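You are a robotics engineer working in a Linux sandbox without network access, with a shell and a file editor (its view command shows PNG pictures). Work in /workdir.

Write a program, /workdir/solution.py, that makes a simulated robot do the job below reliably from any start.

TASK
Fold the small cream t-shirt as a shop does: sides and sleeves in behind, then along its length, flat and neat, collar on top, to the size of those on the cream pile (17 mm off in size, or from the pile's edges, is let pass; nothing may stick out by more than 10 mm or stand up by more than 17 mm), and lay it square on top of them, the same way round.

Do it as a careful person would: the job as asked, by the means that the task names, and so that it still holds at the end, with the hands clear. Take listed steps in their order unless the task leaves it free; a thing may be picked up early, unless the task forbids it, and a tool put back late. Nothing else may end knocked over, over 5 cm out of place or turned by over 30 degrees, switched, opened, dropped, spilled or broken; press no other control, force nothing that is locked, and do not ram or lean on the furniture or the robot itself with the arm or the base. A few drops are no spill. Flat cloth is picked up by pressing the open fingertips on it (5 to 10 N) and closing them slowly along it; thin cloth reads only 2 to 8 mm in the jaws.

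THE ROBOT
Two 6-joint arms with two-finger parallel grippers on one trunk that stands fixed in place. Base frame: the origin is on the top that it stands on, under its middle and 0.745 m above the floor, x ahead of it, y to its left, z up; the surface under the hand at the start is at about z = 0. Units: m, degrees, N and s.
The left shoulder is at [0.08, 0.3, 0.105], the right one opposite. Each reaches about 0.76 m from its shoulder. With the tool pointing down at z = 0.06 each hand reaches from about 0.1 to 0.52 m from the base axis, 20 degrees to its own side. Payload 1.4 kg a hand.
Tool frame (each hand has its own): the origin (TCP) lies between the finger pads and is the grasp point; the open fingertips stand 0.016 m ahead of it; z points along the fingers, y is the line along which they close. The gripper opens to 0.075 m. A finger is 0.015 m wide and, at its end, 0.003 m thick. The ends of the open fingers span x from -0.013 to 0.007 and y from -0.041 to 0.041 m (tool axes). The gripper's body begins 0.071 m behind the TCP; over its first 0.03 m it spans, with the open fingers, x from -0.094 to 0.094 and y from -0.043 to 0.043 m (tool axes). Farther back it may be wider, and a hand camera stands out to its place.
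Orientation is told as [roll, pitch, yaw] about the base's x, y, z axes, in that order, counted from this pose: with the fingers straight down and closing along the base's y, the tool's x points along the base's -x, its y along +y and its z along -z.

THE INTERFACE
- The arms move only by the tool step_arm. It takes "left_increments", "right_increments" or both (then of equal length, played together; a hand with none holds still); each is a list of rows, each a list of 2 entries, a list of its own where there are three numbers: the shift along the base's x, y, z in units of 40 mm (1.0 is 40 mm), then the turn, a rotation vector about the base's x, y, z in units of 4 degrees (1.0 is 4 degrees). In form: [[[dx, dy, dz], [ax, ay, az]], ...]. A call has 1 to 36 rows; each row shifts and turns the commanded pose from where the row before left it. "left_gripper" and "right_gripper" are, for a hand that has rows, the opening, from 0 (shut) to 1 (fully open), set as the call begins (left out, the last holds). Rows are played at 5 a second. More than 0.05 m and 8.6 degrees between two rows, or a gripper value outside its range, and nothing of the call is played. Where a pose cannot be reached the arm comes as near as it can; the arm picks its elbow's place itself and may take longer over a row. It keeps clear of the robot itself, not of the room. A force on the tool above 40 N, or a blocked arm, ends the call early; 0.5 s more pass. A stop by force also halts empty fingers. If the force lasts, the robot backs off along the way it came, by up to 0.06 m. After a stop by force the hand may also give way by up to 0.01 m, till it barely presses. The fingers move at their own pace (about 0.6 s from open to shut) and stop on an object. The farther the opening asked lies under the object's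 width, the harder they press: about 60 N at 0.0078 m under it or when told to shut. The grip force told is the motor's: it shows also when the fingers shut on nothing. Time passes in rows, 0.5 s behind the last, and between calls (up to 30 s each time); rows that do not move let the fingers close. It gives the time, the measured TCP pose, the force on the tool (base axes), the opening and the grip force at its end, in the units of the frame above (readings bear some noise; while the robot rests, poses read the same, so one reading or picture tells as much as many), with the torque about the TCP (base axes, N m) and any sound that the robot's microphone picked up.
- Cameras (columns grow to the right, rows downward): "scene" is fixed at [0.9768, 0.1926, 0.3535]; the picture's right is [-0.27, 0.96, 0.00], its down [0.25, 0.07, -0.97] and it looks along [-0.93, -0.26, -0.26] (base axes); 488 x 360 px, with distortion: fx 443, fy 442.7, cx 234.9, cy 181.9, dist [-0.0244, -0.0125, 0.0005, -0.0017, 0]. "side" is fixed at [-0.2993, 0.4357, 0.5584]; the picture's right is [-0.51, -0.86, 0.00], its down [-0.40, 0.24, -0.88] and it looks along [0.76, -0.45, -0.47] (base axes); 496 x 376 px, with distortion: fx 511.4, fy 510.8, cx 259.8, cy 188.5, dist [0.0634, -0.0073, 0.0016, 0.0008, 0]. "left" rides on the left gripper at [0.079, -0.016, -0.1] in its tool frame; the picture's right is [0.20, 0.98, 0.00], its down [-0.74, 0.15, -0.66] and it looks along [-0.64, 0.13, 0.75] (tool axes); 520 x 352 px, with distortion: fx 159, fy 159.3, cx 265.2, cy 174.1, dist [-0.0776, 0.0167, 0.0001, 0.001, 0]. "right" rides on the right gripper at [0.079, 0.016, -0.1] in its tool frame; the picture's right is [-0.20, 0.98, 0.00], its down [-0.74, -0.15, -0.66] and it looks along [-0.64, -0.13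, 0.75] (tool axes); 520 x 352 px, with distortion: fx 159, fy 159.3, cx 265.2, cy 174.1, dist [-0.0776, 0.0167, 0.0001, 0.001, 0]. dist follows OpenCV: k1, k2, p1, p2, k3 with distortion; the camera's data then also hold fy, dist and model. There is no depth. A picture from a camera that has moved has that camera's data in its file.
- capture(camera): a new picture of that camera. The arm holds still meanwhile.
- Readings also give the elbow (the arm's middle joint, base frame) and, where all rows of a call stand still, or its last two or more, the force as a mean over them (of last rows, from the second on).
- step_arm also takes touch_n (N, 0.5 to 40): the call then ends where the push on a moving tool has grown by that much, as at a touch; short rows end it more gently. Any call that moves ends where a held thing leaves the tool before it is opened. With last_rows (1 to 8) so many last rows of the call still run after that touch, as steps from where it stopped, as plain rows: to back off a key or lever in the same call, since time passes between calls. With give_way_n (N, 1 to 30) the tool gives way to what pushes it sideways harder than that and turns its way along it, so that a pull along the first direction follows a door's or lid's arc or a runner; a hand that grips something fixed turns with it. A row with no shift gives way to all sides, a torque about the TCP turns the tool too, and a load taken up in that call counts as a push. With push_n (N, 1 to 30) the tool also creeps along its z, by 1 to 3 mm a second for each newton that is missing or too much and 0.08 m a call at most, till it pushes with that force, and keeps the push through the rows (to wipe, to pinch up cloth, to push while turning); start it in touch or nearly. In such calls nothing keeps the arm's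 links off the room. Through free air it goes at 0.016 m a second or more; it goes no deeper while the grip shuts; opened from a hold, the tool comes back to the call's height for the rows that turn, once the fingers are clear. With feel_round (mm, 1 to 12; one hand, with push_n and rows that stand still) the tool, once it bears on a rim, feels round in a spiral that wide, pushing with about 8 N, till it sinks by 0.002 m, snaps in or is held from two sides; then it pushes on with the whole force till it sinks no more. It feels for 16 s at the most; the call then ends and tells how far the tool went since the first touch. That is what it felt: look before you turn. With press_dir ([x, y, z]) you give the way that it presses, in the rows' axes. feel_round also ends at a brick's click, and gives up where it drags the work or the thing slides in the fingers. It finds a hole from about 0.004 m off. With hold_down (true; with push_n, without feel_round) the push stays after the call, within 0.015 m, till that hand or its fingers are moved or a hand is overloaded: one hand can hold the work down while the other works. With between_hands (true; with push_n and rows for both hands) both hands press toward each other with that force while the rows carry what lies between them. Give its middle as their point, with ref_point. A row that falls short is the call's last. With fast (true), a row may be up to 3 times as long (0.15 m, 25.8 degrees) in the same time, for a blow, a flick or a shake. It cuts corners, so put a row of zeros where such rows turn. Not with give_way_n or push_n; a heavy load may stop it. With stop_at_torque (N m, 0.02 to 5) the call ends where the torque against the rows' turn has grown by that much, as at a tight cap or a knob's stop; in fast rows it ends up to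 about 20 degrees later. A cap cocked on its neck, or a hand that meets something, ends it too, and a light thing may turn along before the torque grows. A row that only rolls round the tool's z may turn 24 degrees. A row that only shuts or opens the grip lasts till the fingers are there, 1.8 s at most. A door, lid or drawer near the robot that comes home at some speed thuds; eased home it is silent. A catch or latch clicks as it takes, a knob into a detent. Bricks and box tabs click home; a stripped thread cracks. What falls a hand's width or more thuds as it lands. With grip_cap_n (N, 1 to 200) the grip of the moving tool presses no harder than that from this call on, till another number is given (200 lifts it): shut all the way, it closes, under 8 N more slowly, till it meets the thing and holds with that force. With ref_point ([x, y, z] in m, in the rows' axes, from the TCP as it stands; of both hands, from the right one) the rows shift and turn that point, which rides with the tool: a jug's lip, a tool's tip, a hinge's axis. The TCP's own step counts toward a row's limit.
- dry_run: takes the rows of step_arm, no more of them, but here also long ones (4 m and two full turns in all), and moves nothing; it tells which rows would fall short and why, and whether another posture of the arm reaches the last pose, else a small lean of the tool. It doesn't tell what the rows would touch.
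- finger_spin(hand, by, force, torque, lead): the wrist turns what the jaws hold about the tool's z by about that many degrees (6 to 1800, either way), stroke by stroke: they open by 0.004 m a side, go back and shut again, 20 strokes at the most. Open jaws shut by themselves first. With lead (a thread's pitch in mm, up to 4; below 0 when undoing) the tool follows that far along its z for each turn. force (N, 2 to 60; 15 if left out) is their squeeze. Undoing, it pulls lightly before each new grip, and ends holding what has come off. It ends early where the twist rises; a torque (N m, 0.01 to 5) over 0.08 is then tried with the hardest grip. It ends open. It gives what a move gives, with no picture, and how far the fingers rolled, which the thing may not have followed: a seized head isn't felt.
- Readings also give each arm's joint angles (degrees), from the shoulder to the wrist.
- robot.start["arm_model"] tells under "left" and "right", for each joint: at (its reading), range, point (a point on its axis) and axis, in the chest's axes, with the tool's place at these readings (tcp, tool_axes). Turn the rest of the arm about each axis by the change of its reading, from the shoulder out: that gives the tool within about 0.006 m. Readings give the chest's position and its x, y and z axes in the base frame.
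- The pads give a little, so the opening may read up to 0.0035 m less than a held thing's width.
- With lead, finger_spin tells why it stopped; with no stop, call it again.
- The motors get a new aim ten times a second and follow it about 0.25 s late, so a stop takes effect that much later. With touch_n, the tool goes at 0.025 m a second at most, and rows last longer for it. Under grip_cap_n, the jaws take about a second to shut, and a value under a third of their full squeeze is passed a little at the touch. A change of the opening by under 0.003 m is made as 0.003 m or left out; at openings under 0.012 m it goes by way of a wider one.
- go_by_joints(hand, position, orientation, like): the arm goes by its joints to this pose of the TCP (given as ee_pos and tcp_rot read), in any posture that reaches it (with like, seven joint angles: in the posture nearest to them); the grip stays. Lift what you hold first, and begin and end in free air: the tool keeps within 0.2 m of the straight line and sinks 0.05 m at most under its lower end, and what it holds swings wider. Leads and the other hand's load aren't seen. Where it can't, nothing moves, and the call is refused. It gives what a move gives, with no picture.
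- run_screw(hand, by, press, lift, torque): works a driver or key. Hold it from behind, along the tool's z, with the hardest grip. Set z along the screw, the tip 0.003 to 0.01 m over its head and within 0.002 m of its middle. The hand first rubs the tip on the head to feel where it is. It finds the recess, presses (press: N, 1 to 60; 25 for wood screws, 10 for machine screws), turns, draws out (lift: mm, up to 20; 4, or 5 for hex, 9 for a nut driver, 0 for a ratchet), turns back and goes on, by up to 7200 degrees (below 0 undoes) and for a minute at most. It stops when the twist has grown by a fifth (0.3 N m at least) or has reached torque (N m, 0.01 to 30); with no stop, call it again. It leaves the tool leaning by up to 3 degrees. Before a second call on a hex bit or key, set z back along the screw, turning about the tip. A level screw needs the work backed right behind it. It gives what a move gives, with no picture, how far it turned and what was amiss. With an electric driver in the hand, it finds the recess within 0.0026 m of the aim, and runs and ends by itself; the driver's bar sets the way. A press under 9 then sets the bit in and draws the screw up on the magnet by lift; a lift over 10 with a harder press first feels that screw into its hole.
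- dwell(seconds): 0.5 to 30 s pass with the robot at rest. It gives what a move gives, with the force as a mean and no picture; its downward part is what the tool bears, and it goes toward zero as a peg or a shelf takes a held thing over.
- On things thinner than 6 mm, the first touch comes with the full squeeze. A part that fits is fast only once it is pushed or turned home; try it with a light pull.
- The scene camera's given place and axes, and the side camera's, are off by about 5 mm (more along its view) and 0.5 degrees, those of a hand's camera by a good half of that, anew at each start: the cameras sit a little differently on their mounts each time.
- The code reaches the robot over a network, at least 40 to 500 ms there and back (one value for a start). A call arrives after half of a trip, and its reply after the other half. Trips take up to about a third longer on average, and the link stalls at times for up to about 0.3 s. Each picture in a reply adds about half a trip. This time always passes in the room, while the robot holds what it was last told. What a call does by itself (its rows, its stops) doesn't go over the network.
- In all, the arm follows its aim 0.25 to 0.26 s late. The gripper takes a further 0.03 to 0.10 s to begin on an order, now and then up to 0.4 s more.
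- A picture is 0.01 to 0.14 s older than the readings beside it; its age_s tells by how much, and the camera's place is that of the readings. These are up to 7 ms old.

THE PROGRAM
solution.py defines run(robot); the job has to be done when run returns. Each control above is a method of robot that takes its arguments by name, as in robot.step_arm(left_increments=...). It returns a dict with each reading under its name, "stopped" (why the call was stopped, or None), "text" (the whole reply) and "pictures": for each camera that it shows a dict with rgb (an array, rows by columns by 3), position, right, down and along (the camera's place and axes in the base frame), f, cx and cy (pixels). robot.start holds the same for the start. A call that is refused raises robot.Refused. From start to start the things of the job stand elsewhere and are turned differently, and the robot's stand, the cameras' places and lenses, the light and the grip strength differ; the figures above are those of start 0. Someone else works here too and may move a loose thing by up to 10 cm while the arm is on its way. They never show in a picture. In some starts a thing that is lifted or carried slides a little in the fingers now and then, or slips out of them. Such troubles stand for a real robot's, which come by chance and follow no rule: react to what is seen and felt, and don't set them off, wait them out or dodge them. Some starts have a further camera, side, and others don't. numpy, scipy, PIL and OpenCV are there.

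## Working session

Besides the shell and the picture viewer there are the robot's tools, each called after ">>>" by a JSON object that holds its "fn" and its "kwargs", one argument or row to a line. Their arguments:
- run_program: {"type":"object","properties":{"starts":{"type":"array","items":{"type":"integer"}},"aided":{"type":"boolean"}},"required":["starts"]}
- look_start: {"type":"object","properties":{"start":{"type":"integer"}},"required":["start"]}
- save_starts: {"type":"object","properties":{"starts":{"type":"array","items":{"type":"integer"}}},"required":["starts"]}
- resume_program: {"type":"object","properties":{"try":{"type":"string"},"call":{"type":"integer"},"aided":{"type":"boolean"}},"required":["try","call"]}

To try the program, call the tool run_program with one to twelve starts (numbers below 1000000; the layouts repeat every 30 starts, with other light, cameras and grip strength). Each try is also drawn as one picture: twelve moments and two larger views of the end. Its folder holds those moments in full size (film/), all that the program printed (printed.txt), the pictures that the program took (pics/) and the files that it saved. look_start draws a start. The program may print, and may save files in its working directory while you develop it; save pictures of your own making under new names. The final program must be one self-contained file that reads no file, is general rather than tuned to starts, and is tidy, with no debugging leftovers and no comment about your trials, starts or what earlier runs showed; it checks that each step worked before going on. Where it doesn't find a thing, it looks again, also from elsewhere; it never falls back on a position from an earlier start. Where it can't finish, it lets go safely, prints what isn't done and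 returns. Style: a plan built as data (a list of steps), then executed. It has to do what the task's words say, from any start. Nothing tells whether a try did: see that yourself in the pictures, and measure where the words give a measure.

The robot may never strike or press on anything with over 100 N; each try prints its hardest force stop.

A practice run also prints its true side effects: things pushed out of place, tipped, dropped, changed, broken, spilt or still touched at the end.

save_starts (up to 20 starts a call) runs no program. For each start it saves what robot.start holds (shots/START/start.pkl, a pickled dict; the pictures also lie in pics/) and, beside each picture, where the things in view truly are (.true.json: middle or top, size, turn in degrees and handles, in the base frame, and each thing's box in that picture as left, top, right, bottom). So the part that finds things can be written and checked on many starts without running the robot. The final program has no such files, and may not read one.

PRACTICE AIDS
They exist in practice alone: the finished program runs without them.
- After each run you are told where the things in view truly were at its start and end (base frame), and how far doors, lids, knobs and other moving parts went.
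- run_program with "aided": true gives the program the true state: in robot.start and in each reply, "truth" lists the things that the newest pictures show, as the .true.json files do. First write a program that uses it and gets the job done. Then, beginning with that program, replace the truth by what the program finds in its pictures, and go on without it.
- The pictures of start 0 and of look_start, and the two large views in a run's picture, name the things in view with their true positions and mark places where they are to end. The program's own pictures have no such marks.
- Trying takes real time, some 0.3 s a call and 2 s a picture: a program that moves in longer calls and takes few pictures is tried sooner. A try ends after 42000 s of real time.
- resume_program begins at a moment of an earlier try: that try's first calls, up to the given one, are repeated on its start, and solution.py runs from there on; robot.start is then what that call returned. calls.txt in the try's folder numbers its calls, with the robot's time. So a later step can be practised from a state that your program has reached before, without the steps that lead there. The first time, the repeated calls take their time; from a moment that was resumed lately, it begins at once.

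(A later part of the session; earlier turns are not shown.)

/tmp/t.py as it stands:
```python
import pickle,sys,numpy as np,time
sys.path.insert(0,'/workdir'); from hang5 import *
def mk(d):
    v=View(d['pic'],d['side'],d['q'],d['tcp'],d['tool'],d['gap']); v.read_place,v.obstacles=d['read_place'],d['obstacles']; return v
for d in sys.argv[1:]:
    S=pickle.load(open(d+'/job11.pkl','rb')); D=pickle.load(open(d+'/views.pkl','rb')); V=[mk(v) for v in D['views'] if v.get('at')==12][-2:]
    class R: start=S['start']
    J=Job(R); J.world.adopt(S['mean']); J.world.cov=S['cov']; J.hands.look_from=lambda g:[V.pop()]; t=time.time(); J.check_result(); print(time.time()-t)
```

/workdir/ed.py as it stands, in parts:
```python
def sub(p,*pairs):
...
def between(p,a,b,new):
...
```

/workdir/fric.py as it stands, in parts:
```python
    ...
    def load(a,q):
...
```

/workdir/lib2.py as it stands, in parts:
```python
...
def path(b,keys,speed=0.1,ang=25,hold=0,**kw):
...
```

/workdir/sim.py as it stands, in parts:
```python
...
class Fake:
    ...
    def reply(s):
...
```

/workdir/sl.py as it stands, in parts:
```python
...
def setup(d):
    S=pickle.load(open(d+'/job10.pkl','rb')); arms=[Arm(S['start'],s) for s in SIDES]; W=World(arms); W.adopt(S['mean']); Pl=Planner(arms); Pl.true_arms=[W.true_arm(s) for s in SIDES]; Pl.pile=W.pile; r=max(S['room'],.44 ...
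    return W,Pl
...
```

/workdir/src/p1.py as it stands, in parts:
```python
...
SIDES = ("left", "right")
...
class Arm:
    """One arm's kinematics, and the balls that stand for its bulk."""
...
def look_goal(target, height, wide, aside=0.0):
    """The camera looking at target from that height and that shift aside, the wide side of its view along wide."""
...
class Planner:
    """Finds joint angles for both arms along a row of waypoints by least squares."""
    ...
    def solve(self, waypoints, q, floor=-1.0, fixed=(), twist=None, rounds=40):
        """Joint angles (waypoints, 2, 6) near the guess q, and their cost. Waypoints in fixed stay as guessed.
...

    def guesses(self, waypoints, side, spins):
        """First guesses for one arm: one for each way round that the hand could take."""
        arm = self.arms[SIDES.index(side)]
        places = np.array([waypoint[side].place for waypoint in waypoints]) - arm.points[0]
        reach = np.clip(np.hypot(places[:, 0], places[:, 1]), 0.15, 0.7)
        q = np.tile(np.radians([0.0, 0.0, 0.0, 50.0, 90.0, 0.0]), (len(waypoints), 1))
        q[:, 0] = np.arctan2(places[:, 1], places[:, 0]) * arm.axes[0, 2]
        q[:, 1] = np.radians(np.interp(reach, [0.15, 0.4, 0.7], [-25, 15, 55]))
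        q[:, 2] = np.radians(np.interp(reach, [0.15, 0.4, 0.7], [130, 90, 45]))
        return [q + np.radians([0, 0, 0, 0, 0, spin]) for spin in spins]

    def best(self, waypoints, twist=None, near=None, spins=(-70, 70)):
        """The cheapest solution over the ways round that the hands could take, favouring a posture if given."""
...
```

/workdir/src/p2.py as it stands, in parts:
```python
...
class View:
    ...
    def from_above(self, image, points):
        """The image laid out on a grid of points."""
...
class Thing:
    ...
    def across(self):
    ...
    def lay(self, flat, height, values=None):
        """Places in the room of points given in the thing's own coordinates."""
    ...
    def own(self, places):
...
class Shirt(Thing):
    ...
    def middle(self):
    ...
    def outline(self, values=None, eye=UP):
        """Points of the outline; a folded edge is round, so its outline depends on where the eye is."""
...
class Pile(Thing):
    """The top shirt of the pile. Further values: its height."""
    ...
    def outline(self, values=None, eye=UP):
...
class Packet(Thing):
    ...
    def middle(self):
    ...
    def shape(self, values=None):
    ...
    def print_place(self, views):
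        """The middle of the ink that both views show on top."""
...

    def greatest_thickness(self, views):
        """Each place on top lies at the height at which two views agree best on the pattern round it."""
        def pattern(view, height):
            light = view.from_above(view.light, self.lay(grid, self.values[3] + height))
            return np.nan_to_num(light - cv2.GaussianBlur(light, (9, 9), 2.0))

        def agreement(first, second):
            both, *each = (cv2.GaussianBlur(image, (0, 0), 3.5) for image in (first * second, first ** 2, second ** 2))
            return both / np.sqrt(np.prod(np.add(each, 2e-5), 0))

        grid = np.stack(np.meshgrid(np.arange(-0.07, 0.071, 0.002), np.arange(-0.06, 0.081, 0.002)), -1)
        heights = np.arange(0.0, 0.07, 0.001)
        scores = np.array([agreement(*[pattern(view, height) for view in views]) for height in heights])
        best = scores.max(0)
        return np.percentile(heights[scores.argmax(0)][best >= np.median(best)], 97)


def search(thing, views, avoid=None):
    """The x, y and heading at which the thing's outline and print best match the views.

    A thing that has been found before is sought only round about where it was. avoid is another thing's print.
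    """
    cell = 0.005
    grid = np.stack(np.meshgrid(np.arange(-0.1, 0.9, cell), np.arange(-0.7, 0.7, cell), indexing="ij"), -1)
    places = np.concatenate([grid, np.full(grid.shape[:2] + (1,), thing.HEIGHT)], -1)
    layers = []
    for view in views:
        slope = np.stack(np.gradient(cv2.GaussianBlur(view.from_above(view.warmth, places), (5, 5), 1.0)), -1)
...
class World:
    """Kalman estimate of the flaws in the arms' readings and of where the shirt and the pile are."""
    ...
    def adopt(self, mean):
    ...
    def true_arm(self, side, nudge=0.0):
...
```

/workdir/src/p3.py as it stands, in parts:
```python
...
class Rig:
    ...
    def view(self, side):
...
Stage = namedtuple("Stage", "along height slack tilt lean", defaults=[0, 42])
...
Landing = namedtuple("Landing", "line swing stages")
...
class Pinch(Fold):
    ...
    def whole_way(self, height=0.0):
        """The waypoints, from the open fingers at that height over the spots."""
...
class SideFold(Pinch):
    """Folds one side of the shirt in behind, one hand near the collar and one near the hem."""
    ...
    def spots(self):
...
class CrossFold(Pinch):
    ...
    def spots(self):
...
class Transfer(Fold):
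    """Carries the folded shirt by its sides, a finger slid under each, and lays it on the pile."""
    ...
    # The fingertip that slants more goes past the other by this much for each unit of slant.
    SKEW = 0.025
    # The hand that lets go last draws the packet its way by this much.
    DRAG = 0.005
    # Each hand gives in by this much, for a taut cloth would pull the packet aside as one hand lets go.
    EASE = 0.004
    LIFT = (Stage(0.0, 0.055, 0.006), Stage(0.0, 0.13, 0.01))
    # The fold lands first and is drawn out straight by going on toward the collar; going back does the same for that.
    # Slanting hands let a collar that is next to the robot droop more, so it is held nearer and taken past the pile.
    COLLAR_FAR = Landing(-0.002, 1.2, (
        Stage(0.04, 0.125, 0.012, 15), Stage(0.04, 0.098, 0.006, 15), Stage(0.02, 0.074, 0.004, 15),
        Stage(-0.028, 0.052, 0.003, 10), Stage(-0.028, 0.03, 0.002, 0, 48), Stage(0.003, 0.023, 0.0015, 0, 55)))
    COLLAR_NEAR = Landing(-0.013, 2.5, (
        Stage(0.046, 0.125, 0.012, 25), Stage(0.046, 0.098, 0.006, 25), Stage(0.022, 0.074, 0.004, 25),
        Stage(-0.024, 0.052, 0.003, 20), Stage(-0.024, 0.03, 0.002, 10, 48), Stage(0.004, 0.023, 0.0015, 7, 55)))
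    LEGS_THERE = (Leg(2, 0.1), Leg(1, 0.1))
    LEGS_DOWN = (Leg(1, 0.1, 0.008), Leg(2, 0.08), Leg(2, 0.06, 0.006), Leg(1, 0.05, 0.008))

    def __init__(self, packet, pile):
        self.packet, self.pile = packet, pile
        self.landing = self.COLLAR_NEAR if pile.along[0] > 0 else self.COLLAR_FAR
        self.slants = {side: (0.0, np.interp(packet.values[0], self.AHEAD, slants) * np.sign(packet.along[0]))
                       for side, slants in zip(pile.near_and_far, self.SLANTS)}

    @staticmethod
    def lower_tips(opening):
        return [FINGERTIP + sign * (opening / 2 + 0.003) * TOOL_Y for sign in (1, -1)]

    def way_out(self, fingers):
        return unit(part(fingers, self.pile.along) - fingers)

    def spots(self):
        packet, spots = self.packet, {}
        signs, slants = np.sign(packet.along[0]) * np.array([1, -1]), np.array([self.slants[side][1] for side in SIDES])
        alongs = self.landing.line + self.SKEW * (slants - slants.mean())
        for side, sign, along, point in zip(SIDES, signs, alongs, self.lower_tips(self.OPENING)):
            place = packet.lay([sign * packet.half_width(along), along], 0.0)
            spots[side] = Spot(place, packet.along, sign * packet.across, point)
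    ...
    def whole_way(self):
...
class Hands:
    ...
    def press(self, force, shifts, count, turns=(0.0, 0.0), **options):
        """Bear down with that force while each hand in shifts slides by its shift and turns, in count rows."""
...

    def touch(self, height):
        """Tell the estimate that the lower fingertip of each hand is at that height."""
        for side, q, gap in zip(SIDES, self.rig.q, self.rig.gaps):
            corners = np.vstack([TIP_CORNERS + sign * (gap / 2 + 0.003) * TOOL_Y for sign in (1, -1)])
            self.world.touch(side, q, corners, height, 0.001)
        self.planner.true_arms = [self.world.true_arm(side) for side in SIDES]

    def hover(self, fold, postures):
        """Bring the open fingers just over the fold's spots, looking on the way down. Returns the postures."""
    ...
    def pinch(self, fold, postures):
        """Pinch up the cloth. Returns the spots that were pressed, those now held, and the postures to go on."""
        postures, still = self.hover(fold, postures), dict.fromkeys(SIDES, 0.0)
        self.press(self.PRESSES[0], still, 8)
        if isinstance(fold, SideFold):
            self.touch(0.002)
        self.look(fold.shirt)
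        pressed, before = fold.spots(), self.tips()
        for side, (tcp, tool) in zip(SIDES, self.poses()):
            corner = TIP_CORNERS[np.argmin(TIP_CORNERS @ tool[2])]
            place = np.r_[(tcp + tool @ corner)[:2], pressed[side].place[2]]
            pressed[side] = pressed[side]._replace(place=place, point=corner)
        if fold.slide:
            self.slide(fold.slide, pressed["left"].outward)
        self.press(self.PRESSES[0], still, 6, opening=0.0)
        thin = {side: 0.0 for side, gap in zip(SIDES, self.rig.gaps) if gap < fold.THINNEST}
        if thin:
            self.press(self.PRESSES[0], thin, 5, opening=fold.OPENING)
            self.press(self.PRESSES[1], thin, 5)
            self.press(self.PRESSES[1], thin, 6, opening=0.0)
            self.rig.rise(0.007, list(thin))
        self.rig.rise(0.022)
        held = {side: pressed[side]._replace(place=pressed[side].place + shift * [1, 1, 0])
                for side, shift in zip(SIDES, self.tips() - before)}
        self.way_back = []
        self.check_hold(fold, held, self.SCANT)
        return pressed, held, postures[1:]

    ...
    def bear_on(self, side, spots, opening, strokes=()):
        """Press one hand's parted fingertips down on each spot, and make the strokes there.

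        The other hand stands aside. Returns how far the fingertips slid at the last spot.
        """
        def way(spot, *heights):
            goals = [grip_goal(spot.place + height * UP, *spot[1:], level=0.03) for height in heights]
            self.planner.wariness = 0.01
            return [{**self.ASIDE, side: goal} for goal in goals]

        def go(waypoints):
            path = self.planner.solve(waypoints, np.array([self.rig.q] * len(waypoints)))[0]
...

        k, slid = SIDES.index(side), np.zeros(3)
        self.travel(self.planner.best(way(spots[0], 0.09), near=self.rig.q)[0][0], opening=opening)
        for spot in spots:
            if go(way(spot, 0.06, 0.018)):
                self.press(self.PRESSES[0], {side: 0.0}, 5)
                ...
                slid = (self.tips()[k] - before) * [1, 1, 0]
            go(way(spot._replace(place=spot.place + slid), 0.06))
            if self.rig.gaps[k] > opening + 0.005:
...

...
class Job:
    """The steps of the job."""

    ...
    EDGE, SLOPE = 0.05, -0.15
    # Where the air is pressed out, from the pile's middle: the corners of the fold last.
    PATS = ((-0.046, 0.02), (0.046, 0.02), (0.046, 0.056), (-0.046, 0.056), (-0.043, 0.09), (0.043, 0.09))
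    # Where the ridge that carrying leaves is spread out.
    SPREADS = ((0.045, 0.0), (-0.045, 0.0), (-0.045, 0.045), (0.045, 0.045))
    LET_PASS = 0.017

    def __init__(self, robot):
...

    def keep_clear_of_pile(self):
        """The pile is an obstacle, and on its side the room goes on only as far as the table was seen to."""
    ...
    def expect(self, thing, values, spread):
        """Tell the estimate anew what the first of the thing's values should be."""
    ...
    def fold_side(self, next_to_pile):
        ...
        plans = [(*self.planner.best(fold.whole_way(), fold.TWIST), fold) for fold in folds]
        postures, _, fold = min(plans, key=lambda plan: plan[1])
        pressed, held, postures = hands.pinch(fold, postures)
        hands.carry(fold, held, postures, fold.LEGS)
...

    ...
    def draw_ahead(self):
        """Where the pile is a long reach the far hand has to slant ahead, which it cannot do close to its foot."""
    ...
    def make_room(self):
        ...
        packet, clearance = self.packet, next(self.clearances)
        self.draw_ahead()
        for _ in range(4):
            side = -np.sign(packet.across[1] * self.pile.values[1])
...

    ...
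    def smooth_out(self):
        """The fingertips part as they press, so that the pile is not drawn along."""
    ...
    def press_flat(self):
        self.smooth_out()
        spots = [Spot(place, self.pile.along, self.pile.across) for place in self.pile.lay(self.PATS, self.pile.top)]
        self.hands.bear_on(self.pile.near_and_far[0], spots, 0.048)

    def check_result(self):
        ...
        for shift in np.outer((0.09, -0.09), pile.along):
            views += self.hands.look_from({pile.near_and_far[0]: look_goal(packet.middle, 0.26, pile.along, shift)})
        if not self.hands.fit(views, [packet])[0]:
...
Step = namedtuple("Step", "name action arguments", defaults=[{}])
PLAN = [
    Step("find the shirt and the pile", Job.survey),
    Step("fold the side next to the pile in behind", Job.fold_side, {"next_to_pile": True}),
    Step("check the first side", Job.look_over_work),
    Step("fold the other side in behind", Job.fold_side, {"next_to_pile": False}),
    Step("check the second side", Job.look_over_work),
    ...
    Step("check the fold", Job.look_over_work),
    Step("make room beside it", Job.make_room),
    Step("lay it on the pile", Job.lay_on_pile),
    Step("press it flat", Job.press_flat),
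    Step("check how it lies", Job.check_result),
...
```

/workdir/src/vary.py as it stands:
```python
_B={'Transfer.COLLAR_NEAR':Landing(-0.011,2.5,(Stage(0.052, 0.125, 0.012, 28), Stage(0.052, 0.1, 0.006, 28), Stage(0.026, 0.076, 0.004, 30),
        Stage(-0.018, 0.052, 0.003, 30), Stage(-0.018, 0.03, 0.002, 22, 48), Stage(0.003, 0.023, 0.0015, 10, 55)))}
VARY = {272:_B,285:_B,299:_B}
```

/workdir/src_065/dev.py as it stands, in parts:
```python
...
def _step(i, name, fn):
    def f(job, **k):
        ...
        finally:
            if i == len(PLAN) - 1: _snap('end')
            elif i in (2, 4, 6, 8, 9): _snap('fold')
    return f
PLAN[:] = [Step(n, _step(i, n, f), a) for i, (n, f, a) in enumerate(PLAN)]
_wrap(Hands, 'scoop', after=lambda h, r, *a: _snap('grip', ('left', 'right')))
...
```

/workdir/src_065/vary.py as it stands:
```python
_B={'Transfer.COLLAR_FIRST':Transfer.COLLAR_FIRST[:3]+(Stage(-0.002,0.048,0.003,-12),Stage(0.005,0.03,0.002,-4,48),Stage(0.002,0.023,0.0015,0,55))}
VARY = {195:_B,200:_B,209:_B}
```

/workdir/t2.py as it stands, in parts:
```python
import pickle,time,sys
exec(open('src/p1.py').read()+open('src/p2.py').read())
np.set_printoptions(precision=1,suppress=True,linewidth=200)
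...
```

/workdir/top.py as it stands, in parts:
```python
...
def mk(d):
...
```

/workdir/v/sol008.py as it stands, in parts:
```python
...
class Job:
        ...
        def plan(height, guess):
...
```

```bash
cd /workdir && ls shots | tr '\n' ' '; ls *.py *.pkl 2>/dev/null | tr '\n' ' '; export OMP_NUM_THREADS=1 OPENBLAS_NUM_THREADS=1; cat > /tmp/a.py <<'E'
import sys; sys.path.insert(0,'/workdir'); from hang5 import *
np.set_printoptions(precision=0,suppress=True,linewidth=200)
for d in sys.argv[1:]:
    D=pickle.load(open(d+'/views.pkl','rb')); S=pickle.load(open(d+'/job3.pkl','rb'))
    class R: start=S['start']
    J=Job(R); W=J.world; W.adopt(S['mean'].copy()); W.shirt.values[:]=[v for v in D['views'] if v.get('at')==1][0]['shirt']; J.planner.true_arms=[W.true_arm(s) for s in SIDES]; J.room=S['room']; J.keep_clear_of_pile()
    shirt=J.shirt; toward=np.sign(J.pile.values[1]); side=int(np.sign(shirt.across[1])*toward); edge=(toward*min(J.EDGE,np.abs(J.pile.outline()[:,1]).min()-.07),toward*J.SLOPE)
    print(d,J.planner.bounds)
    for order in (SIDES,SIDES[::-1]):
        f=SideFold(shirt,side,order,edge); q,c=J.planner.best(f.whole_way(),f.TWIST); print('  ',order,'%.0f'%c,*np.degrees(q[0]),*np.degrees(q[2]))
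E
python /tmp/a.py runs/067_start270 runs/061_start150 runs/066_start210 runs/066_start240 runs/065_start180
```

```text
0 1 10 11 12 13 14 15 16 17 18 19 2 20 21 22 23 24 25 26 27 28 29 3 4 5 6 7 8 9 a1.py a2.py a3.py a4.py a5.py a6.py c1.py c2.pkl c2.py c3.py c4.py c5.py c6.py c7.py clear.py clear2.py close.py colfit.py colfit2.py crop.py drift.py e1.py e2.py e3.py e4.py ed.py fin.py fit4.pkl fric.py gauge.py hang.py hang2.py hang3.py hang4.py hang5.py hem.py hem2.py ink.py lay.py lib0.py lib1.py lib2.py m2.py mont.py p1st.py pats.py pilefit.py pilemv.py pin.py prof.py rays.py reach.py res.py roll.py rot.py rot2.py sheet.py sides.py sim.py sl.py sl2.py solution.py stage.py steer.py steps.py stereo.py strain.py summ.py t1.py t10.py t11.py t12.py t13.py t14.py t15.py t16.py t17.py t18.py t19.py t2.py t20.py t3.pkl t3.py t4.py t5.py t6.py t7.py t8.py t9.py tab.py tilt.py top.py touch.py wall.py wid.py runs/067_start270 [np.float64(-0.4822055222513755), 0.44]
   ('left', 'right') 39 [ 64.   3. 126.  47. 104.  67.] [ 45.  62.  42.  37. 115.  32.] [ 26. -36. 113.  85.  97.  29.] [ 49.  61.  32.  26. 106.  48.]
   ('right', 'left') 37 [ 29.  40.  84.  23. 109.  26.] [62. 41. 77. 65. 78. 62.] [ 9. 19. 91. 27. 87. 15.] [66. 37. 58. 45. 59. 85.]
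runs/061_start150 [-0.44, 0.44]
   ('left', 'right') 39 [ 63.   2. 126.  47. 104.  67.] [ 44.  64.  39.  39. 115.  32.] [ 28. -37. 113.  85.  98.  30.] [ 48.  61.  32.  25. 105.  48.]
   ('right', 'left') 44 [ 29.  40.  84.  23. 109.  26.] [  77.   29.   91.   58.   84. -105.] [  9.  15. 100.  17.  88.  16.] [ 75.  22.  80.  27.  63. -94.]
runs/066_start210 [np.float64(-0.4846139840670035), 0.44]
   ('left', 'right') 39 [ 61.  -1. 128.  47. 103.  63.] [ 43.  64.  37.  43. 114.  32.] [ 24. -39. 114.  85.  97.  25.] [ 47.  60.  32.  28. 104.  47.]
   ('right', 'left') 32 [ 27.  41.  81.  27. 107.  25.] [62. 39. 80. 64. 80. 60.] [10. 22. 84. 35. 91. 12.] [65. 39. 54. 52. 61. 80.]
runs/066_start240 [np.float64(-0.47811966617071006), 0.44]
   ('left', 'right') 38 [ 61.  -1. 128.  46. 103.  63.] [ 43.  63.  38.  44. 112.  33.] [ 27. -38. 113.  85. 100.  26.] [ 47.  60.  32.  29. 103.  48.]
   ('right', 'left') 33 [ 27.  38.  85.  23. 108.  24.] [63. 36. 83. 63. 78. 61.] [10. 19. 89. 30. 92. 11.] [65. 37. 55. 50. 60. 81.]
runs/065_start180 [np.float64(-0.48185305856654725), 0.44]
   ('left', 'right') 38 [ 61.  -2. 129.  46. 104.  64.] [ 44.  64.  37.  43. 113.  33.] [ 27. -38. 113.  85. 101.  27.] [ 48.  60.  32.  27. 103.  48.]
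   ('right', 'left') 33 [ 27.  38.  85.  23. 107.  24.] [63. 37. 82. 63. 78. 61.] [ 9. 19. 90. 30. 92. 12.] [66. 38. 55. 50. 60. 81.]
```

```bash
cd /workdir && export OMP_NUM_THREADS=1 OPENBLAS_NUM_THREADS=1; cat > pats2.py <<'E'
import pickle,sys,numpy as np
for d in sys.argv[1:]:
    D=pickle.load(open(d+'/views.pkl','rb')); pl=max([x for x in D['start']['truth'] if 'folded' in x['name']],key=lambda x:x['centre'][2])
    a=np.radians(pl['yaw']+270); al=np.array([np.cos(a),np.sin(a),0]); M=np.array([np.cross([0,0,1],al),al,[0,0,1]]); c=np.array(pl['centre'])*[1,1,0]; f=lambda p:(np.array(p)-c)@M.T*1e3
    X=[x for n,tag,t in D['truth'] if tag=='gone' for x in t if 'neck' in x][-1:]+[x for n,tag,t in D['truth'] if tag=='pat' for x in t if 'neck' in x]
    print(d[-3:],end=' ')
    for x in X[:5]+X[-1:]:
        C=f(x['corners']); C=C[np.argsort(C[:,1])][2:]; C=C[np.argsort(C[:,0])]
        print('N%3.0f,%4.0f M%2.0f,%2.0f,%4.1f F%3.0f,%3.0f |'%(*f(x['neck'])[:2],*f(x['centre']),*C[:,1]),end='')
    print()
E
python pats2.py runs/067_*; python hang5.py runs/067_start{282,290,272,285,299} | cut -c1-130
```

```text
270 N  0,-110 M15, 8,61.0 F 88, 87 |N  2,-110 M16,18,60.0 F 92,107 |N  2,-109 M 6,22,61.0 F101, 97 |N  3,-107 M 5,26,59.0 F101,108 |N  3,-107 M 6,25,58.0 F101,106 |N  3,-107 M12,26,58.0 F111, 99 |
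272 N -2,-102 M 1, 5,58.0 F103, 89 |N -2,-104 M 1, 5,58.0 F104, 92 |N -6,-106 M 0, 6,56.0 F109, 93 |N -6,-106 M-1, 7,55.0 F110, 93 |N -6,-106 M-1, 6,55.0 F110, 93 |N -8,-105 M-1, 7,55.0 F111, 95 |
273 N 11, -94 M 1,15,58.0 F111, 96 |N  6, -98 M 1,13,58.0 F111, 98 |N  7,-102 M 1,10,55.0 F112, 97 |N  7,-102 M 1,11,55.0 F117, 97 |N  7,-104 M 1, 9,55.0 F115, 98 |N  6,-104 M 2, 9,55.0 F117, 95 |
274 N 17,-102 M 6,16,58.0 F 90,115 |N 14,-106 M 5,13,57.0 F 90,116 |N  8,-104 M 3,16,56.0 F 95,117 |N  8,-105 M 2,15,55.0 F107,117 |N  8,-104 M 2,16,55.0 F107,120 |N  8,-105 M 3,16,54.0 F109,122 |
282 N  3,-105 M 4, 5,58.0 F105, 88 |N  2,-105 M 4, 7,57.0 F108, 96 |N -1,-107 M 2, 7,55.0 F112, 96 |N -1,-107 M 1, 7,55.0 F116, 96 |N -1,-107 M 2, 7,54.0 F116, 98 |N -2,-107 M 2, 7,53.0 F116, 99 |
285 N  7,-102 M 1, 7,57.0 F 97,107 |N  6,-103 M-0, 9,57.0 F 97,113 |N  9,-106 M-0, 8,55.0 F101,113 |N  8,-105 M-0, 8,55.0 F101,113 |N  9,-107 M-0, 8,55.0 F101,113 |N 10,-107 M-0, 8,54.0 F101,113 |
290 N  3, -96 M 2, 7,60.0 F 85, 98 |N  2, -98 M 2, 7,60.0 F 87,101 |N -4,-102 M-1, 8,58.0 F 93,101 |N -6,-102 M-1, 8,58.0 F 96,101 |N -7,-103 M-0, 6,58.0 F 95,101 |N -6,-104 M 0, 7,57.0 F 97,102 |
299 N  7,-100 M-0,12,59.0 F 98,103 |N  8,-101 M 0,17,57.0 F109,111 |N  4, -99 M-0,22,56.0 F116,112 |N -1, -95 M-1,25,56.0 F127,113 |N  1, -94 M-1,25,55.0 F127,114 |N  1, -94 M 1,26,55.0 F129,106 |
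runs/067_start282
  N -83,-40 F  82,-58  tilt  0 lean 43 sl 18 / tilt -5 lean 49 sl 31  tips  311,204,130  395,221,125
  N -88,-32 F  78,-50  tilt  7 lean 17 sl 14 / tilt -3 lean 50 sl 28  tips   70,-35,176  151,-18,177
  N -91,-25 F  72,-56  tilt 20 lean 10 sl  6 / tilt 16 lean 61 sl 22  tips  -27, 22,158   53, 34,155
  N -92,-14 F  86,-52  tilt 24 lean 12 sl -6 / tilt 19 lean 56 sl 18  tips  -37, -2,118   44, 14,120
  N -89,-22 F 112,-11  tilt 12 lean 11 sl -3 / tilt  8 lean 51 sl 24  tips  -42,-45, 72   44,-31, 65
  N -87,-25 F 112,-13  tilt 10 lean 12 sl -2 / tilt  7 lean 50 sl 25  tips  -38,-44, 70   47,-29, 71
  N -91,-26 F 102,-12  tilt  7 lean 14 sl  1 / tilt  4 lean 50 sl 28  tips  -37,-18, 69   50, -5, 70
runs/067_start290
  N -55,-50 F  89,-66  tilt-16 lean 61 sl -7 / tilt 19 lean 54 sl 50  tips  271,-15,115  347,-32,126
  N -65,-33 F  88,-61  tilt  1 lean 44 sl  3 / tilt  3 lean 54 sl 32  tips   52,-72,181  127,-62,176
  N -65,-29 F  77,-72  tilt 23 lean 49 sl  0 / tilt 16 lean 64 sl 28  tips  -32, 18,168   44, 35,166
  N -64,-23 F 106,-50  tilt 26 lean 48 sl -5 / tilt 23 lean 58 sl 20  tips  -34, -2,109   42, 13,101
  N -62,-32 F 129,-21  tilt 13 lean 48 sl  1 / tilt  9 lean 50 sl 23  tips  -31,-52, 75   44,-35, 75
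  N -77,-30 F 109,-25  tilt  9 lean 50 sl  6 / tilt  4 lean 51 sl 28  tips  -30,-21, 70   45, -1, 78
  N -77,-25 F 109,-19  tilt  8 lean 50 sl  6 / tilt  4 lean 52 sl 28  tips  -32,-19, 66   42, -1, 70
runs/067_start272
  N -60,-44 F  88,-56  tilt-21 lean 55 sl -5 / tilt 17 lean 53 sl 50  tips  327, 79,132  401, 54,121
  N -69,-30 F  85,-53  tilt -2 lean 41 sl  6 / tilt  1 lean 50 sl 30  tips   48,-68,180  122,-66,167
  N -68,-29 F  71,-65  tilt 23 lean 37 sl  6 / tilt 16 lean 61 sl 25  tips  -23, 31,164   56, 41,165
  N -68,-26 F  70,-66  tilt 24 lean 37 sl  5 / tilt 19 lean 62 sl 24  tips  -25, 31,162   55, 40,155
  N -70,-17 F  91,-56  tilt 30 lean 32 sl -3 / tilt 25 lean 56 sl 16  tips  -35, 12,115   43, 21,101
  N -67,-17 F 112,-20  tilt 23 lean 36 sl -6 / tilt 17 lean 48 sl 16  tips  -31,-37, 72   46,-24, 76
  N -78,-21 F 109, -7  tilt 13 lean 38 sl  2 / tilt  7 lean 49 sl 23  tips  -33,-17, 62   46, -3, 67
runs/067_start285
  N -76,-30 F  98,-47  tilt-10 lean 48 sl  3 / tilt 10 lean 51 sl 42  tips  321, 75,122  405, 64,117
  N -73,-24 F  95,-49  tilt  4 lean 36 sl  9 / tilt  0 lean 55 sl 31  tips   60,-55,178  139,-50,176
  N -70,-28 F  86,-60  tilt 23 lean 23 sl 15 / tilt 19 lean 71 sl 26  tips  -23, 29,160   56, 37,156
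  N -74,-14 F  99,-55  tilt 34 lean 18 sl  4 / tilt 25 lean 67 sl 20  tips  -32,  6,117   44, 18,120
  N -77, -5 F 123, -6  tilt 25 lean 17 sl -5 / tilt 20 lean 56 sl 19  tips  -36,-33, 71   42,-24, 63
  N -77, -6 F 123,-10  tilt 25 lean 18 sl -6 / tilt 19 lean 55 sl 19  tips  -35,-35, 73   44,-25, 67
  N -78,-13 F 117, -1  tilt 17 lean 19 sl -3 / tilt  9 lean 54 sl 24  tips  -33,-24, 65   46,-12, 61
  N -78,-17 F 117, -4  tilt 13 lean 19 sl -1 / tilt  8 lean 54 sl 26  tips  -33,-16, 65   46, -4, 66
runs/067_start299
  N -71,-40 F  96,-47  tilt-13 lean 50 sl -3 / tilt 14 lean 56 sl 47  tips  266,-31,108  357,-45,112
  N -73,-36 F  92,-59  tilt  2 lean 33 sl  6 / tilt  2 lean 59 sl 32  tips   40,-76,179  125,-63,174
  N -74,-33 F  81,-68  tilt 26 lean 29 sl  2 / tilt 16 lean 77 sl 35  tips  -29, 22,168   54, 38,169
  N -75,-32 F  78,-70  tilt 28 lean 29 sl  1 / tilt 18 lean 78 sl 34  tips  -30, 23,167   56, 41,165
  N -78,-20 F  92,-71  tilt 34 lean 24 sl -7 / tilt 24 lean 77 sl 28  tips  -34,  7,117   46, 27,124
  N -75,-18 F 124, -6  tilt 26 lean 29 sl -9 / tilt 21 lean 63 sl 20  tips  -38,-38, 72   48,-22, 62
  N -76,-20 F 124,-10  tilt 25 lean 29 sl -7 / tilt 20 lean 62 sl 21  tips  -37,-36, 72   49,-19, 66
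  N -79,-28 F 118,-17  tilt 16 lean 32 sl  0 / tilt  8 lean 59 sl 27  tips  -37,-18, 67   48, -1, 74
  N -80,-26 F 115,-17  tilt 15 lean 32 sl  1 / tilt  7 lean 60 sl 27  tips  -37,-15, 65   49,  4, 73
```

```bash
cd /workdir && export OMP_NUM_THREADS=1 OPENBLAS_NUM_THREADS=1; python stereo.py runs/067_*; cp v/t.jpg v/t1.jpg; cat > /tmp/a.py <<'E'
import sys; sys.path.insert(0,'/workdir'); from top import *
rows=[]
for d in sys.argv[1:]:
    D=pickle.load(open(d+'/views.pkl','rb')); V=[v for v in D['views'] if v.get('at')==12][-2:]; P=Pile(); P.values=V[-1]['pile']
    grid=np.stack(np.meshgrid(np.arange(-.1,.1,.001),np.arange(-.12,.12,.001)),-1); L=[mk(v) for v in V]; I=[v.from_above(v.light,P.lay(grid,.072)) for v in L]
    I=[np.nan_to_num(np.clip((i-np.nanpercentile(i,95))*200+240,0,255)).astype(np.uint8) for i in I]; rows.append(np.dstack([I[0],I[0],I[1]]))
a=cv2.imread('v/t1.jpg'); b=np.hstack(rows); a=np.pad(a,((0,0),(0,b.shape[1]-a.shape[1]),(0,0))); cv2.imwrite('v/t.jpg',np.vstack([a,b]))
E
python /tmp/a.py runs/067_*
```

```text
067_start270 true 101 p99 105 p95 105 cover 0.32 piletop 41 [30. 36.]
067_start272 true 80 p99 103 p95 89 cover 0.77 piletop 41 [-58. -20.]
067_start273 true 77 p99 109 p95 89 cover 0.46 piletop 41 [ 62. -28.]
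067_start274 true 77 p99 94 p95 90 cover 0.64 piletop 40 [62.  4.]
067_start282 true 74 p99 105 p95 91 cover 0.68 piletop 43 [ 62. -18.]
067_start285 true 77 p99 90 p95 80 cover 0.60 piletop 42 [74. 96.]
067_start290 true 80 p99 110 p95 100 cover 0.61 piletop 42 [  10. -100.]
067_start299 true 76 p99 108 p95 92 cover 0.30 piletop 44 [-52.  62.]
```

View /workdir/v/t.jpg

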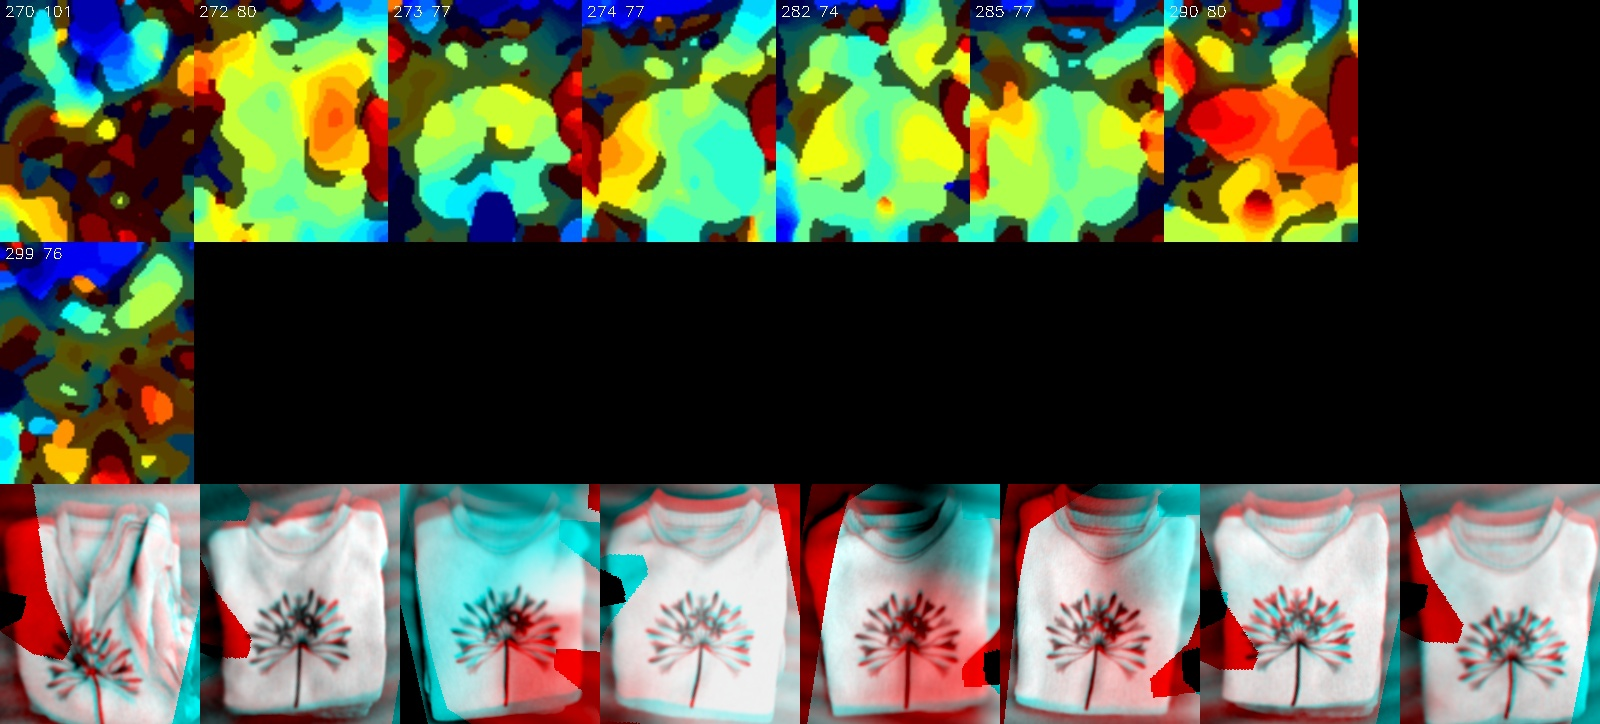

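```bash
cd /workdir && cat > /tmp/e.py <<'E'
from ed import *
p='src/p2.py'
between(p,"    def greatest_thickness","\n\ndef search",'''    def greatest_thickness(self, views):
        """Each place of the print, which lies over the most layers, is at the height at which two views agree on it."""
        def pattern(view, height, aside):
            light = view.from_above(view.light, self.lay(grid + [aside, 0], self.values[3] + height))
            return np.nan_to_num(light - cv2.GaussianBlur(light, (9, 9), 2.0))

        def agreement(height, aside):
            first, second = pattern(views[0], height, aside), pattern(views[1], height, -aside)
            both, *each = (cv2.GaussianBlur(image, (0, 0), 5) for image in (first * second, first ** 2, second ** 2))
            return both / np.sqrt(np.prod(np.add(each, 5e-4), 0))

        grid = np.stack(np.meshgrid(np.arange(-0.06, 0.061, 0.002), np.arange(-0.044, 0.031, 0.002)), -1)
        grid += self.own(self.print_place(views))
        heights, asides = np.arange(0.01, 0.07, 0.001), np.linspace(-0.003, 0.003, 9)
        scores = max((np.array([agreement(height, aside) for height in heights]) for aside in asides),
                     key=lambda scores: scores.max(0).mean())
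        return np.percentile(heights[scores.argmax(0)][scores.max(0) >= np.median(scores.max(0))], 97)
''')
p='src/p3.py'
sub(p,
('look_goal(packet.middle, 0.26, pile.along, shift)','look_goal(packet.middle, 0.3, pile.along, shift)'),
('''        postures, _, fold = min(plans, key=lambda plan: plan[1])
''','''        postures, _, fold = min(plans, key=lambda plan: plan[1] + Planner.stretch_cost(plan[0]))
'''),
('''    def touch(self, height):''','''    def press_till_felt(self, force, sides, count):
        """Bear down for count rows, and longer where a hand does not yet feel half of that force."""
        for rows in (count, 4, 4):
            self.press(force, dict.fromkeys(sides, 0.0), rows)
            if all(self.rig.reply[side + "_contact_force"][2] > force / 2 for side in sides):
                return

    def touch(self, height):'''),
('''        postures, still = self.hover(fold, postures), dict.fromkeys(SIDES, 0.0)
        self.press(self.PRESSES[0], still, 8)
''','''        postures = self.hover(fold, postures)
        self.press_till_felt(self.PRESSES[0], SIDES, 8)
'''),
('self.press(self.PRESSES[0], still, 6, opening=0.0)','self.press(self.PRESSES[0], dict.fromkeys(SIDES, 0.0), 6, opening=0.0)'),
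('way(spots[0], 0.09)','way(spots[0], 0.1)'),
('way(spot, 0.06, 0.018)','way(spot, 0.08, 0.018)'),
('spot.place + slid), 0.06))','spot.place + slid), 0.085))'),
('''    # Where the air is pressed out, from the pile's middle: the corners of the fold last.
    PATS = ((-0.046, 0.02), (0.046, 0.02), (0.046, 0.056), (-0.046, 0.056), (-0.043, 0.09), (0.043, 0.09))
    # Where the ridge that carrying leaves is spread out.
''','''    # Where the ridge that carrying leaves is spread out, and where the fold is pressed, from the pile's middle.
'''),
('''(-0.045, 0.045), (0.045, 0.045))
''','''(-0.045, 0.045), (0.045, 0.045))
    PATS = ((0.043, 0.088), (-0.043, 0.088))
'''),
('Landing(-0.002, 1.2, (','Landing(-0.002, 0.0, ('),
('''        self.smooth_out()
''',''),
('''        self.draw_ahead()
''',''),
('''    Step("make room beside it"''','''    Step("draw it within reach of both hands", Job.draw_ahead),
    Step("make room beside it"'''),
('''    Step("press it flat", Job.press_flat),''','''    Step("smooth it out", Job.smooth_out),
    Step("press the fold flat", Job.press_flat),'''),
('''    # Slanting hands let a collar that is next to the robot droop more, so it is held nearer and taken past the pile.''',
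 '''    # The slanting hands let a collar that is next to the robot droop more, so it is held nearer and tilted up more.'''),
)
between(p,"    COLLAR_NEAR = ","    LEGS_THERE",'''    COLLAR_NEAR = Landing(-0.012, 2.5, (
        Stage(0.048, 0.125, 0.012, 24), Stage(0.048, 0.099, 0.006, 24), Stage(0.023, 0.075, 0.004, 25),
        Stage(-0.021, 0.052, 0.003, 24), Stage(-0.021, 0.03, 0.002, 17, 48), Stage(0.003, 0.023, 0.0015, 9, 55)))
''')
sub('src/p1.py',('''    def guesses(self''','''    @staticmethod
    def stretch_cost(postures):
        """An arm follows its commands badly where its elbow is nearly straight."""
        return max(0.0, 48 - np.degrees(postures[..., 2].min()))

    def guesses(self'''))
E
PYTHONPATH=/workdir python /tmp/e.py && awk 'length>120{print FILENAME": "FNR}' src/p?.py; export OMP_NUM_THREADS=1 OPENBLAS_NUM_THREADS=1; python /tmp/t.py runs/067_* | grep -v '^0\.'; cat shots/0/pics/*scene.true.json | head -c 1500; ls shots/0 shots/0/pics
```

```text
Not done as asked: it is 30 mm off in size, 35 mm off the pile's edges, 34 mm thicker than the others.
The shirt lies folded on the pile: it is 4 mm off in size, 5 mm off the pile's edges, 16 mm thicker than the others.
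The shirt lies folded on the pile: it is 6 mm off in size, 6 mm off the pile's edges, 11 mm thicker than the others.
The shirt lies folded on the pile: it is 8 mm off in size, 6 mm off the pile's edges, 14 mm thicker than the others.
The shirt lies folded on the pile: it is 14 mm off in size, 10 mm off the pile's edges, 6 mm thicker than the others.
The shirt lies folded on the pile: it is 3 mm off in size, 11 mm off the pile's edges, 7 mm thicker than the others.
Not done as asked: it is 2 mm off in size, 4 mm off the pile's edges, 21 mm thicker than the others.
The shirt lies folded on the pile: it is 7 mm off in size, 16 mm off the pile's edges, 12 mm thicker than the others.
{"time_s": 0.0, "things": [{"name": "small cream t-shirt", "centre": [0.342, 0.164, 0.002], "corners": [[0.22, 0.412, 0.003], [0.236, -0.092, 0.003], [0.579, 0.005, 0.002], [0.567, 0.338, 0.002]], "top_z": 0.01, "own_corners": [[0.579, 0.005, 0.002], [0.567, 0.338, 0.002], [0.22, 0.412, 0.003], [0.236, -0.092, 0.003]], "lies_open": 1.0, "neck": [0.139, 0.157, 0.002], "box": [174, 243, 491, 372]}, {"name": "folded cream t-shirt", "centre": [0.495, -0.275, 0.031], "size": [0.189, 0.229, 0.021], "yaw": 85.0, "tilt": 0, "foot_top_z": [0.021, 0.042], "box": [-23, 254, 106, 345]}, {"name": "folded cream t-shirt", "centre": [0.497, -0.262, 0.01], "size": [0.189, 0.229, 0.021], "yaw": 82.0, "tilt": 0, "foot_top_z": [-0.002, 0.022], "box": [-22, 283, 108, 364]}, {"name": "paper offcut", "centre": [0.42, 0.58, 0.015], "corners": [[0.358, 0.555, 0.015], [0.477, 0.545, 0.015], [0.482, 0.605, 0.015], [0.363, 0.615, 0.015]], "top_z": 0.015, "own_corners": [[0.477, 0.545, 0.015], [0.482, 0.605, 0.015], [0.363, 0.615, 0.015], [0.358, 0.555, 0.015]], "lies_open": 1.0}, {"name": "blank watercolour sheet", "centre":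 [0.405, 0.73, 0.015], "corners": [[0.315, 0.785, 0.015], [0.321, 0.666, 0.015], [0.495, 0.675, 0.015], [0.489, 0.794, 0.015]], "top_z": 0.015, "own_corners": [[0.495, 0.675, 0.015], [0.489, 0.794, 0.015], [0.315, 0.785, 0.015], [0.321, 0.666, 0.015]], "lies_open": 1.0}]}shots/0:
pics
start.pkl

shots/0/pics:
000_left.json
000_left.png
000_left.true.json
000_right.json
000_right.png
000_right.true.json
000_scene.json
000_scene.png
000_scene.true.json
000_side.json
000_side.png
000_side.true.json
```

```bash
cd /workdir && export OMP_NUM_THREADS=1 OPENBLAS_NUM_THREADS=1; PYTHONPATH=/workdir python - <<'E'
from ed import *
sub('src/dev.py',("for i, (n, f, a) in enumerate(PLAN)]","for i, (n, f, a) in zip([*range(10), 9, 10, 11, 11, 12], PLAN)]"),("if i == len(PLAN) - 1:","if i == 12:"))
E
echo "VARY = {}" > src/vary.py
cat > /tmp/a.py <<'E'
import sys,json; sys.path.insert(0,'/workdir'); from hang5 import *
for n in map(int,sys.argv[1:]):
    class R: start=pickle.load(open('shots/%d/start.pkl'%n,'rb'))
    import glob
    T=[x for f in glob.glob('shots/%d/pics/*.true.json'%n) for x in json.load(open(f))['things']]; s=[x for x in T if 'neck' in x][0]; p=max([x for x in T if 'folded' in x['name']],key=lambda x:x['centre'][2])
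    J=Job(R); W=J.world; w=np.mean(s['own_corners'][:2],0)-s['neck']; J.expect(J.shirt,[*s['neck'][:2],np.arctan2(w[1],w[0])],[.01]*3); J.expect(J.pile,[*p['centre'][:2],np.radians(p['yaw']+270)],[.01]*3); J.room=.475; J.keep_clear_of_pile()
    shirt=J.shirt; toward=np.sign(J.pile.values[1]); side=int(np.sign(shirt.across[1])*toward); edge=(toward*min(J.EDGE,np.abs(J.pile.outline()[:,1]).min()-.07),toward*J.SLOPE); o=[]
    for order in (SIDES,SIDES[::-1]):
        f=SideFold(shirt,side,order,edge); q,c=J.planner.best(f.whole_way(),f.TWIST); o.append((c,Planner.stretch_cost(q)))
    print(n,*['%.0f+%.0f'%x for x in o],'CHANGED'*int(np.argmin([a for a,b in o])!=np.argmin([a+b for a,b in o])),end=' | ')
E
python /tmp/a.py $(seq 0 29) > /tmp/o1 &
cat > /tmp/plan.py <<'E'
import pickle,sys,numpy as np
sys.path.insert(0,'/workdir'); from hang5 import *
for d in sys.argv[1:]:
    S=pickle.load(open(d+'/job10.pkl','rb')); A=[Arm(S['start'],s) for s in SIDES]; W=World(A); W.adopt(S['mean']); P=Planner(A); P.true_arms=[W.true_arm(s) for s in SIDES]
    J=Job.__new__(Job); J.planner=P; J.pile=W.pile; J.room=S['room']; J.keep_clear_of_pile(); order=[SIDES.index(s) for s in W.pile.near_and_far]
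    f=Transfer(W.packet,W.pile); way=f.whole_way(); q,c=P.best(way,f.TWIST,spins=[0]); c2=P.solve(way,q,twist=f.TWIST)[1]
    print(int(d[-3:])%30,'%.0f/%.0f e%.0f'%(c,c2,np.degrees(q[...,2].min())),end=' | ')
E
python /tmp/plan.py runs/06[567]_*; wait; echo; cat /tmp/o1
```

```text
0 87/87 e32 | 1 38/38 e76 | 2 66/66 e39 | 10 85/85 e32 | 11 77/77 e32 | 12 126/126 e35 | 15 112/112 e32 | 17 45/45 e32 | 19 53/53 e91 | 20 42/42 e35 | 28 69/69 e32 | 29 55/55 e32 | 0 71/71 e32 | 2 64/64 e42 | 12 126/126 e32 | 15 107/107 e32 | 20 42/42 e35 | 29 55/55 e32 | 0 89/89 e32 | 2 68/68 e40 | 15 113/113 e32 | 0 75/75 e32 | 2 67/67 e41 | 3 71/71 e41 | 4 32/32 e71 | 12 124/124 e38 | 15 110/110 e32 | 20 49/49 e32 | 29 73/73 e32 | 
0 39+16 34+0  | 1 62+17 24+16  | 2 24+16 17+16  | 3 42+16 24+16  | 4 28+16 17+16  | 5 35+16 21+16  | 6 41+16 22+16  | 7 29+16 19+13  | 8 24+16 16+16  | 9 33+16 19+16  | 10 28+16 18+16  | 11 23+16 15+16  | 12 20+16 18+16  | 13 35+16 23+16  | 14 32+16 20+16  | 15 20+16 17+16  | 16 33+16 20+16  | 17 35+16 21+16  | 18 20+16 15+16  | 19 28+16 21+16  | 20 31+16 18+16  | 21 24+16 17+16  | 22 37+16 21+16  | 23 28+16 17+16  | 24 25+16 18+16  | 25 33+16 20+16  | 26 21+16 16+16  | 27 40+16 21+16  | 28 22+16 16+16  | 29 33+16 21+16  | 
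```

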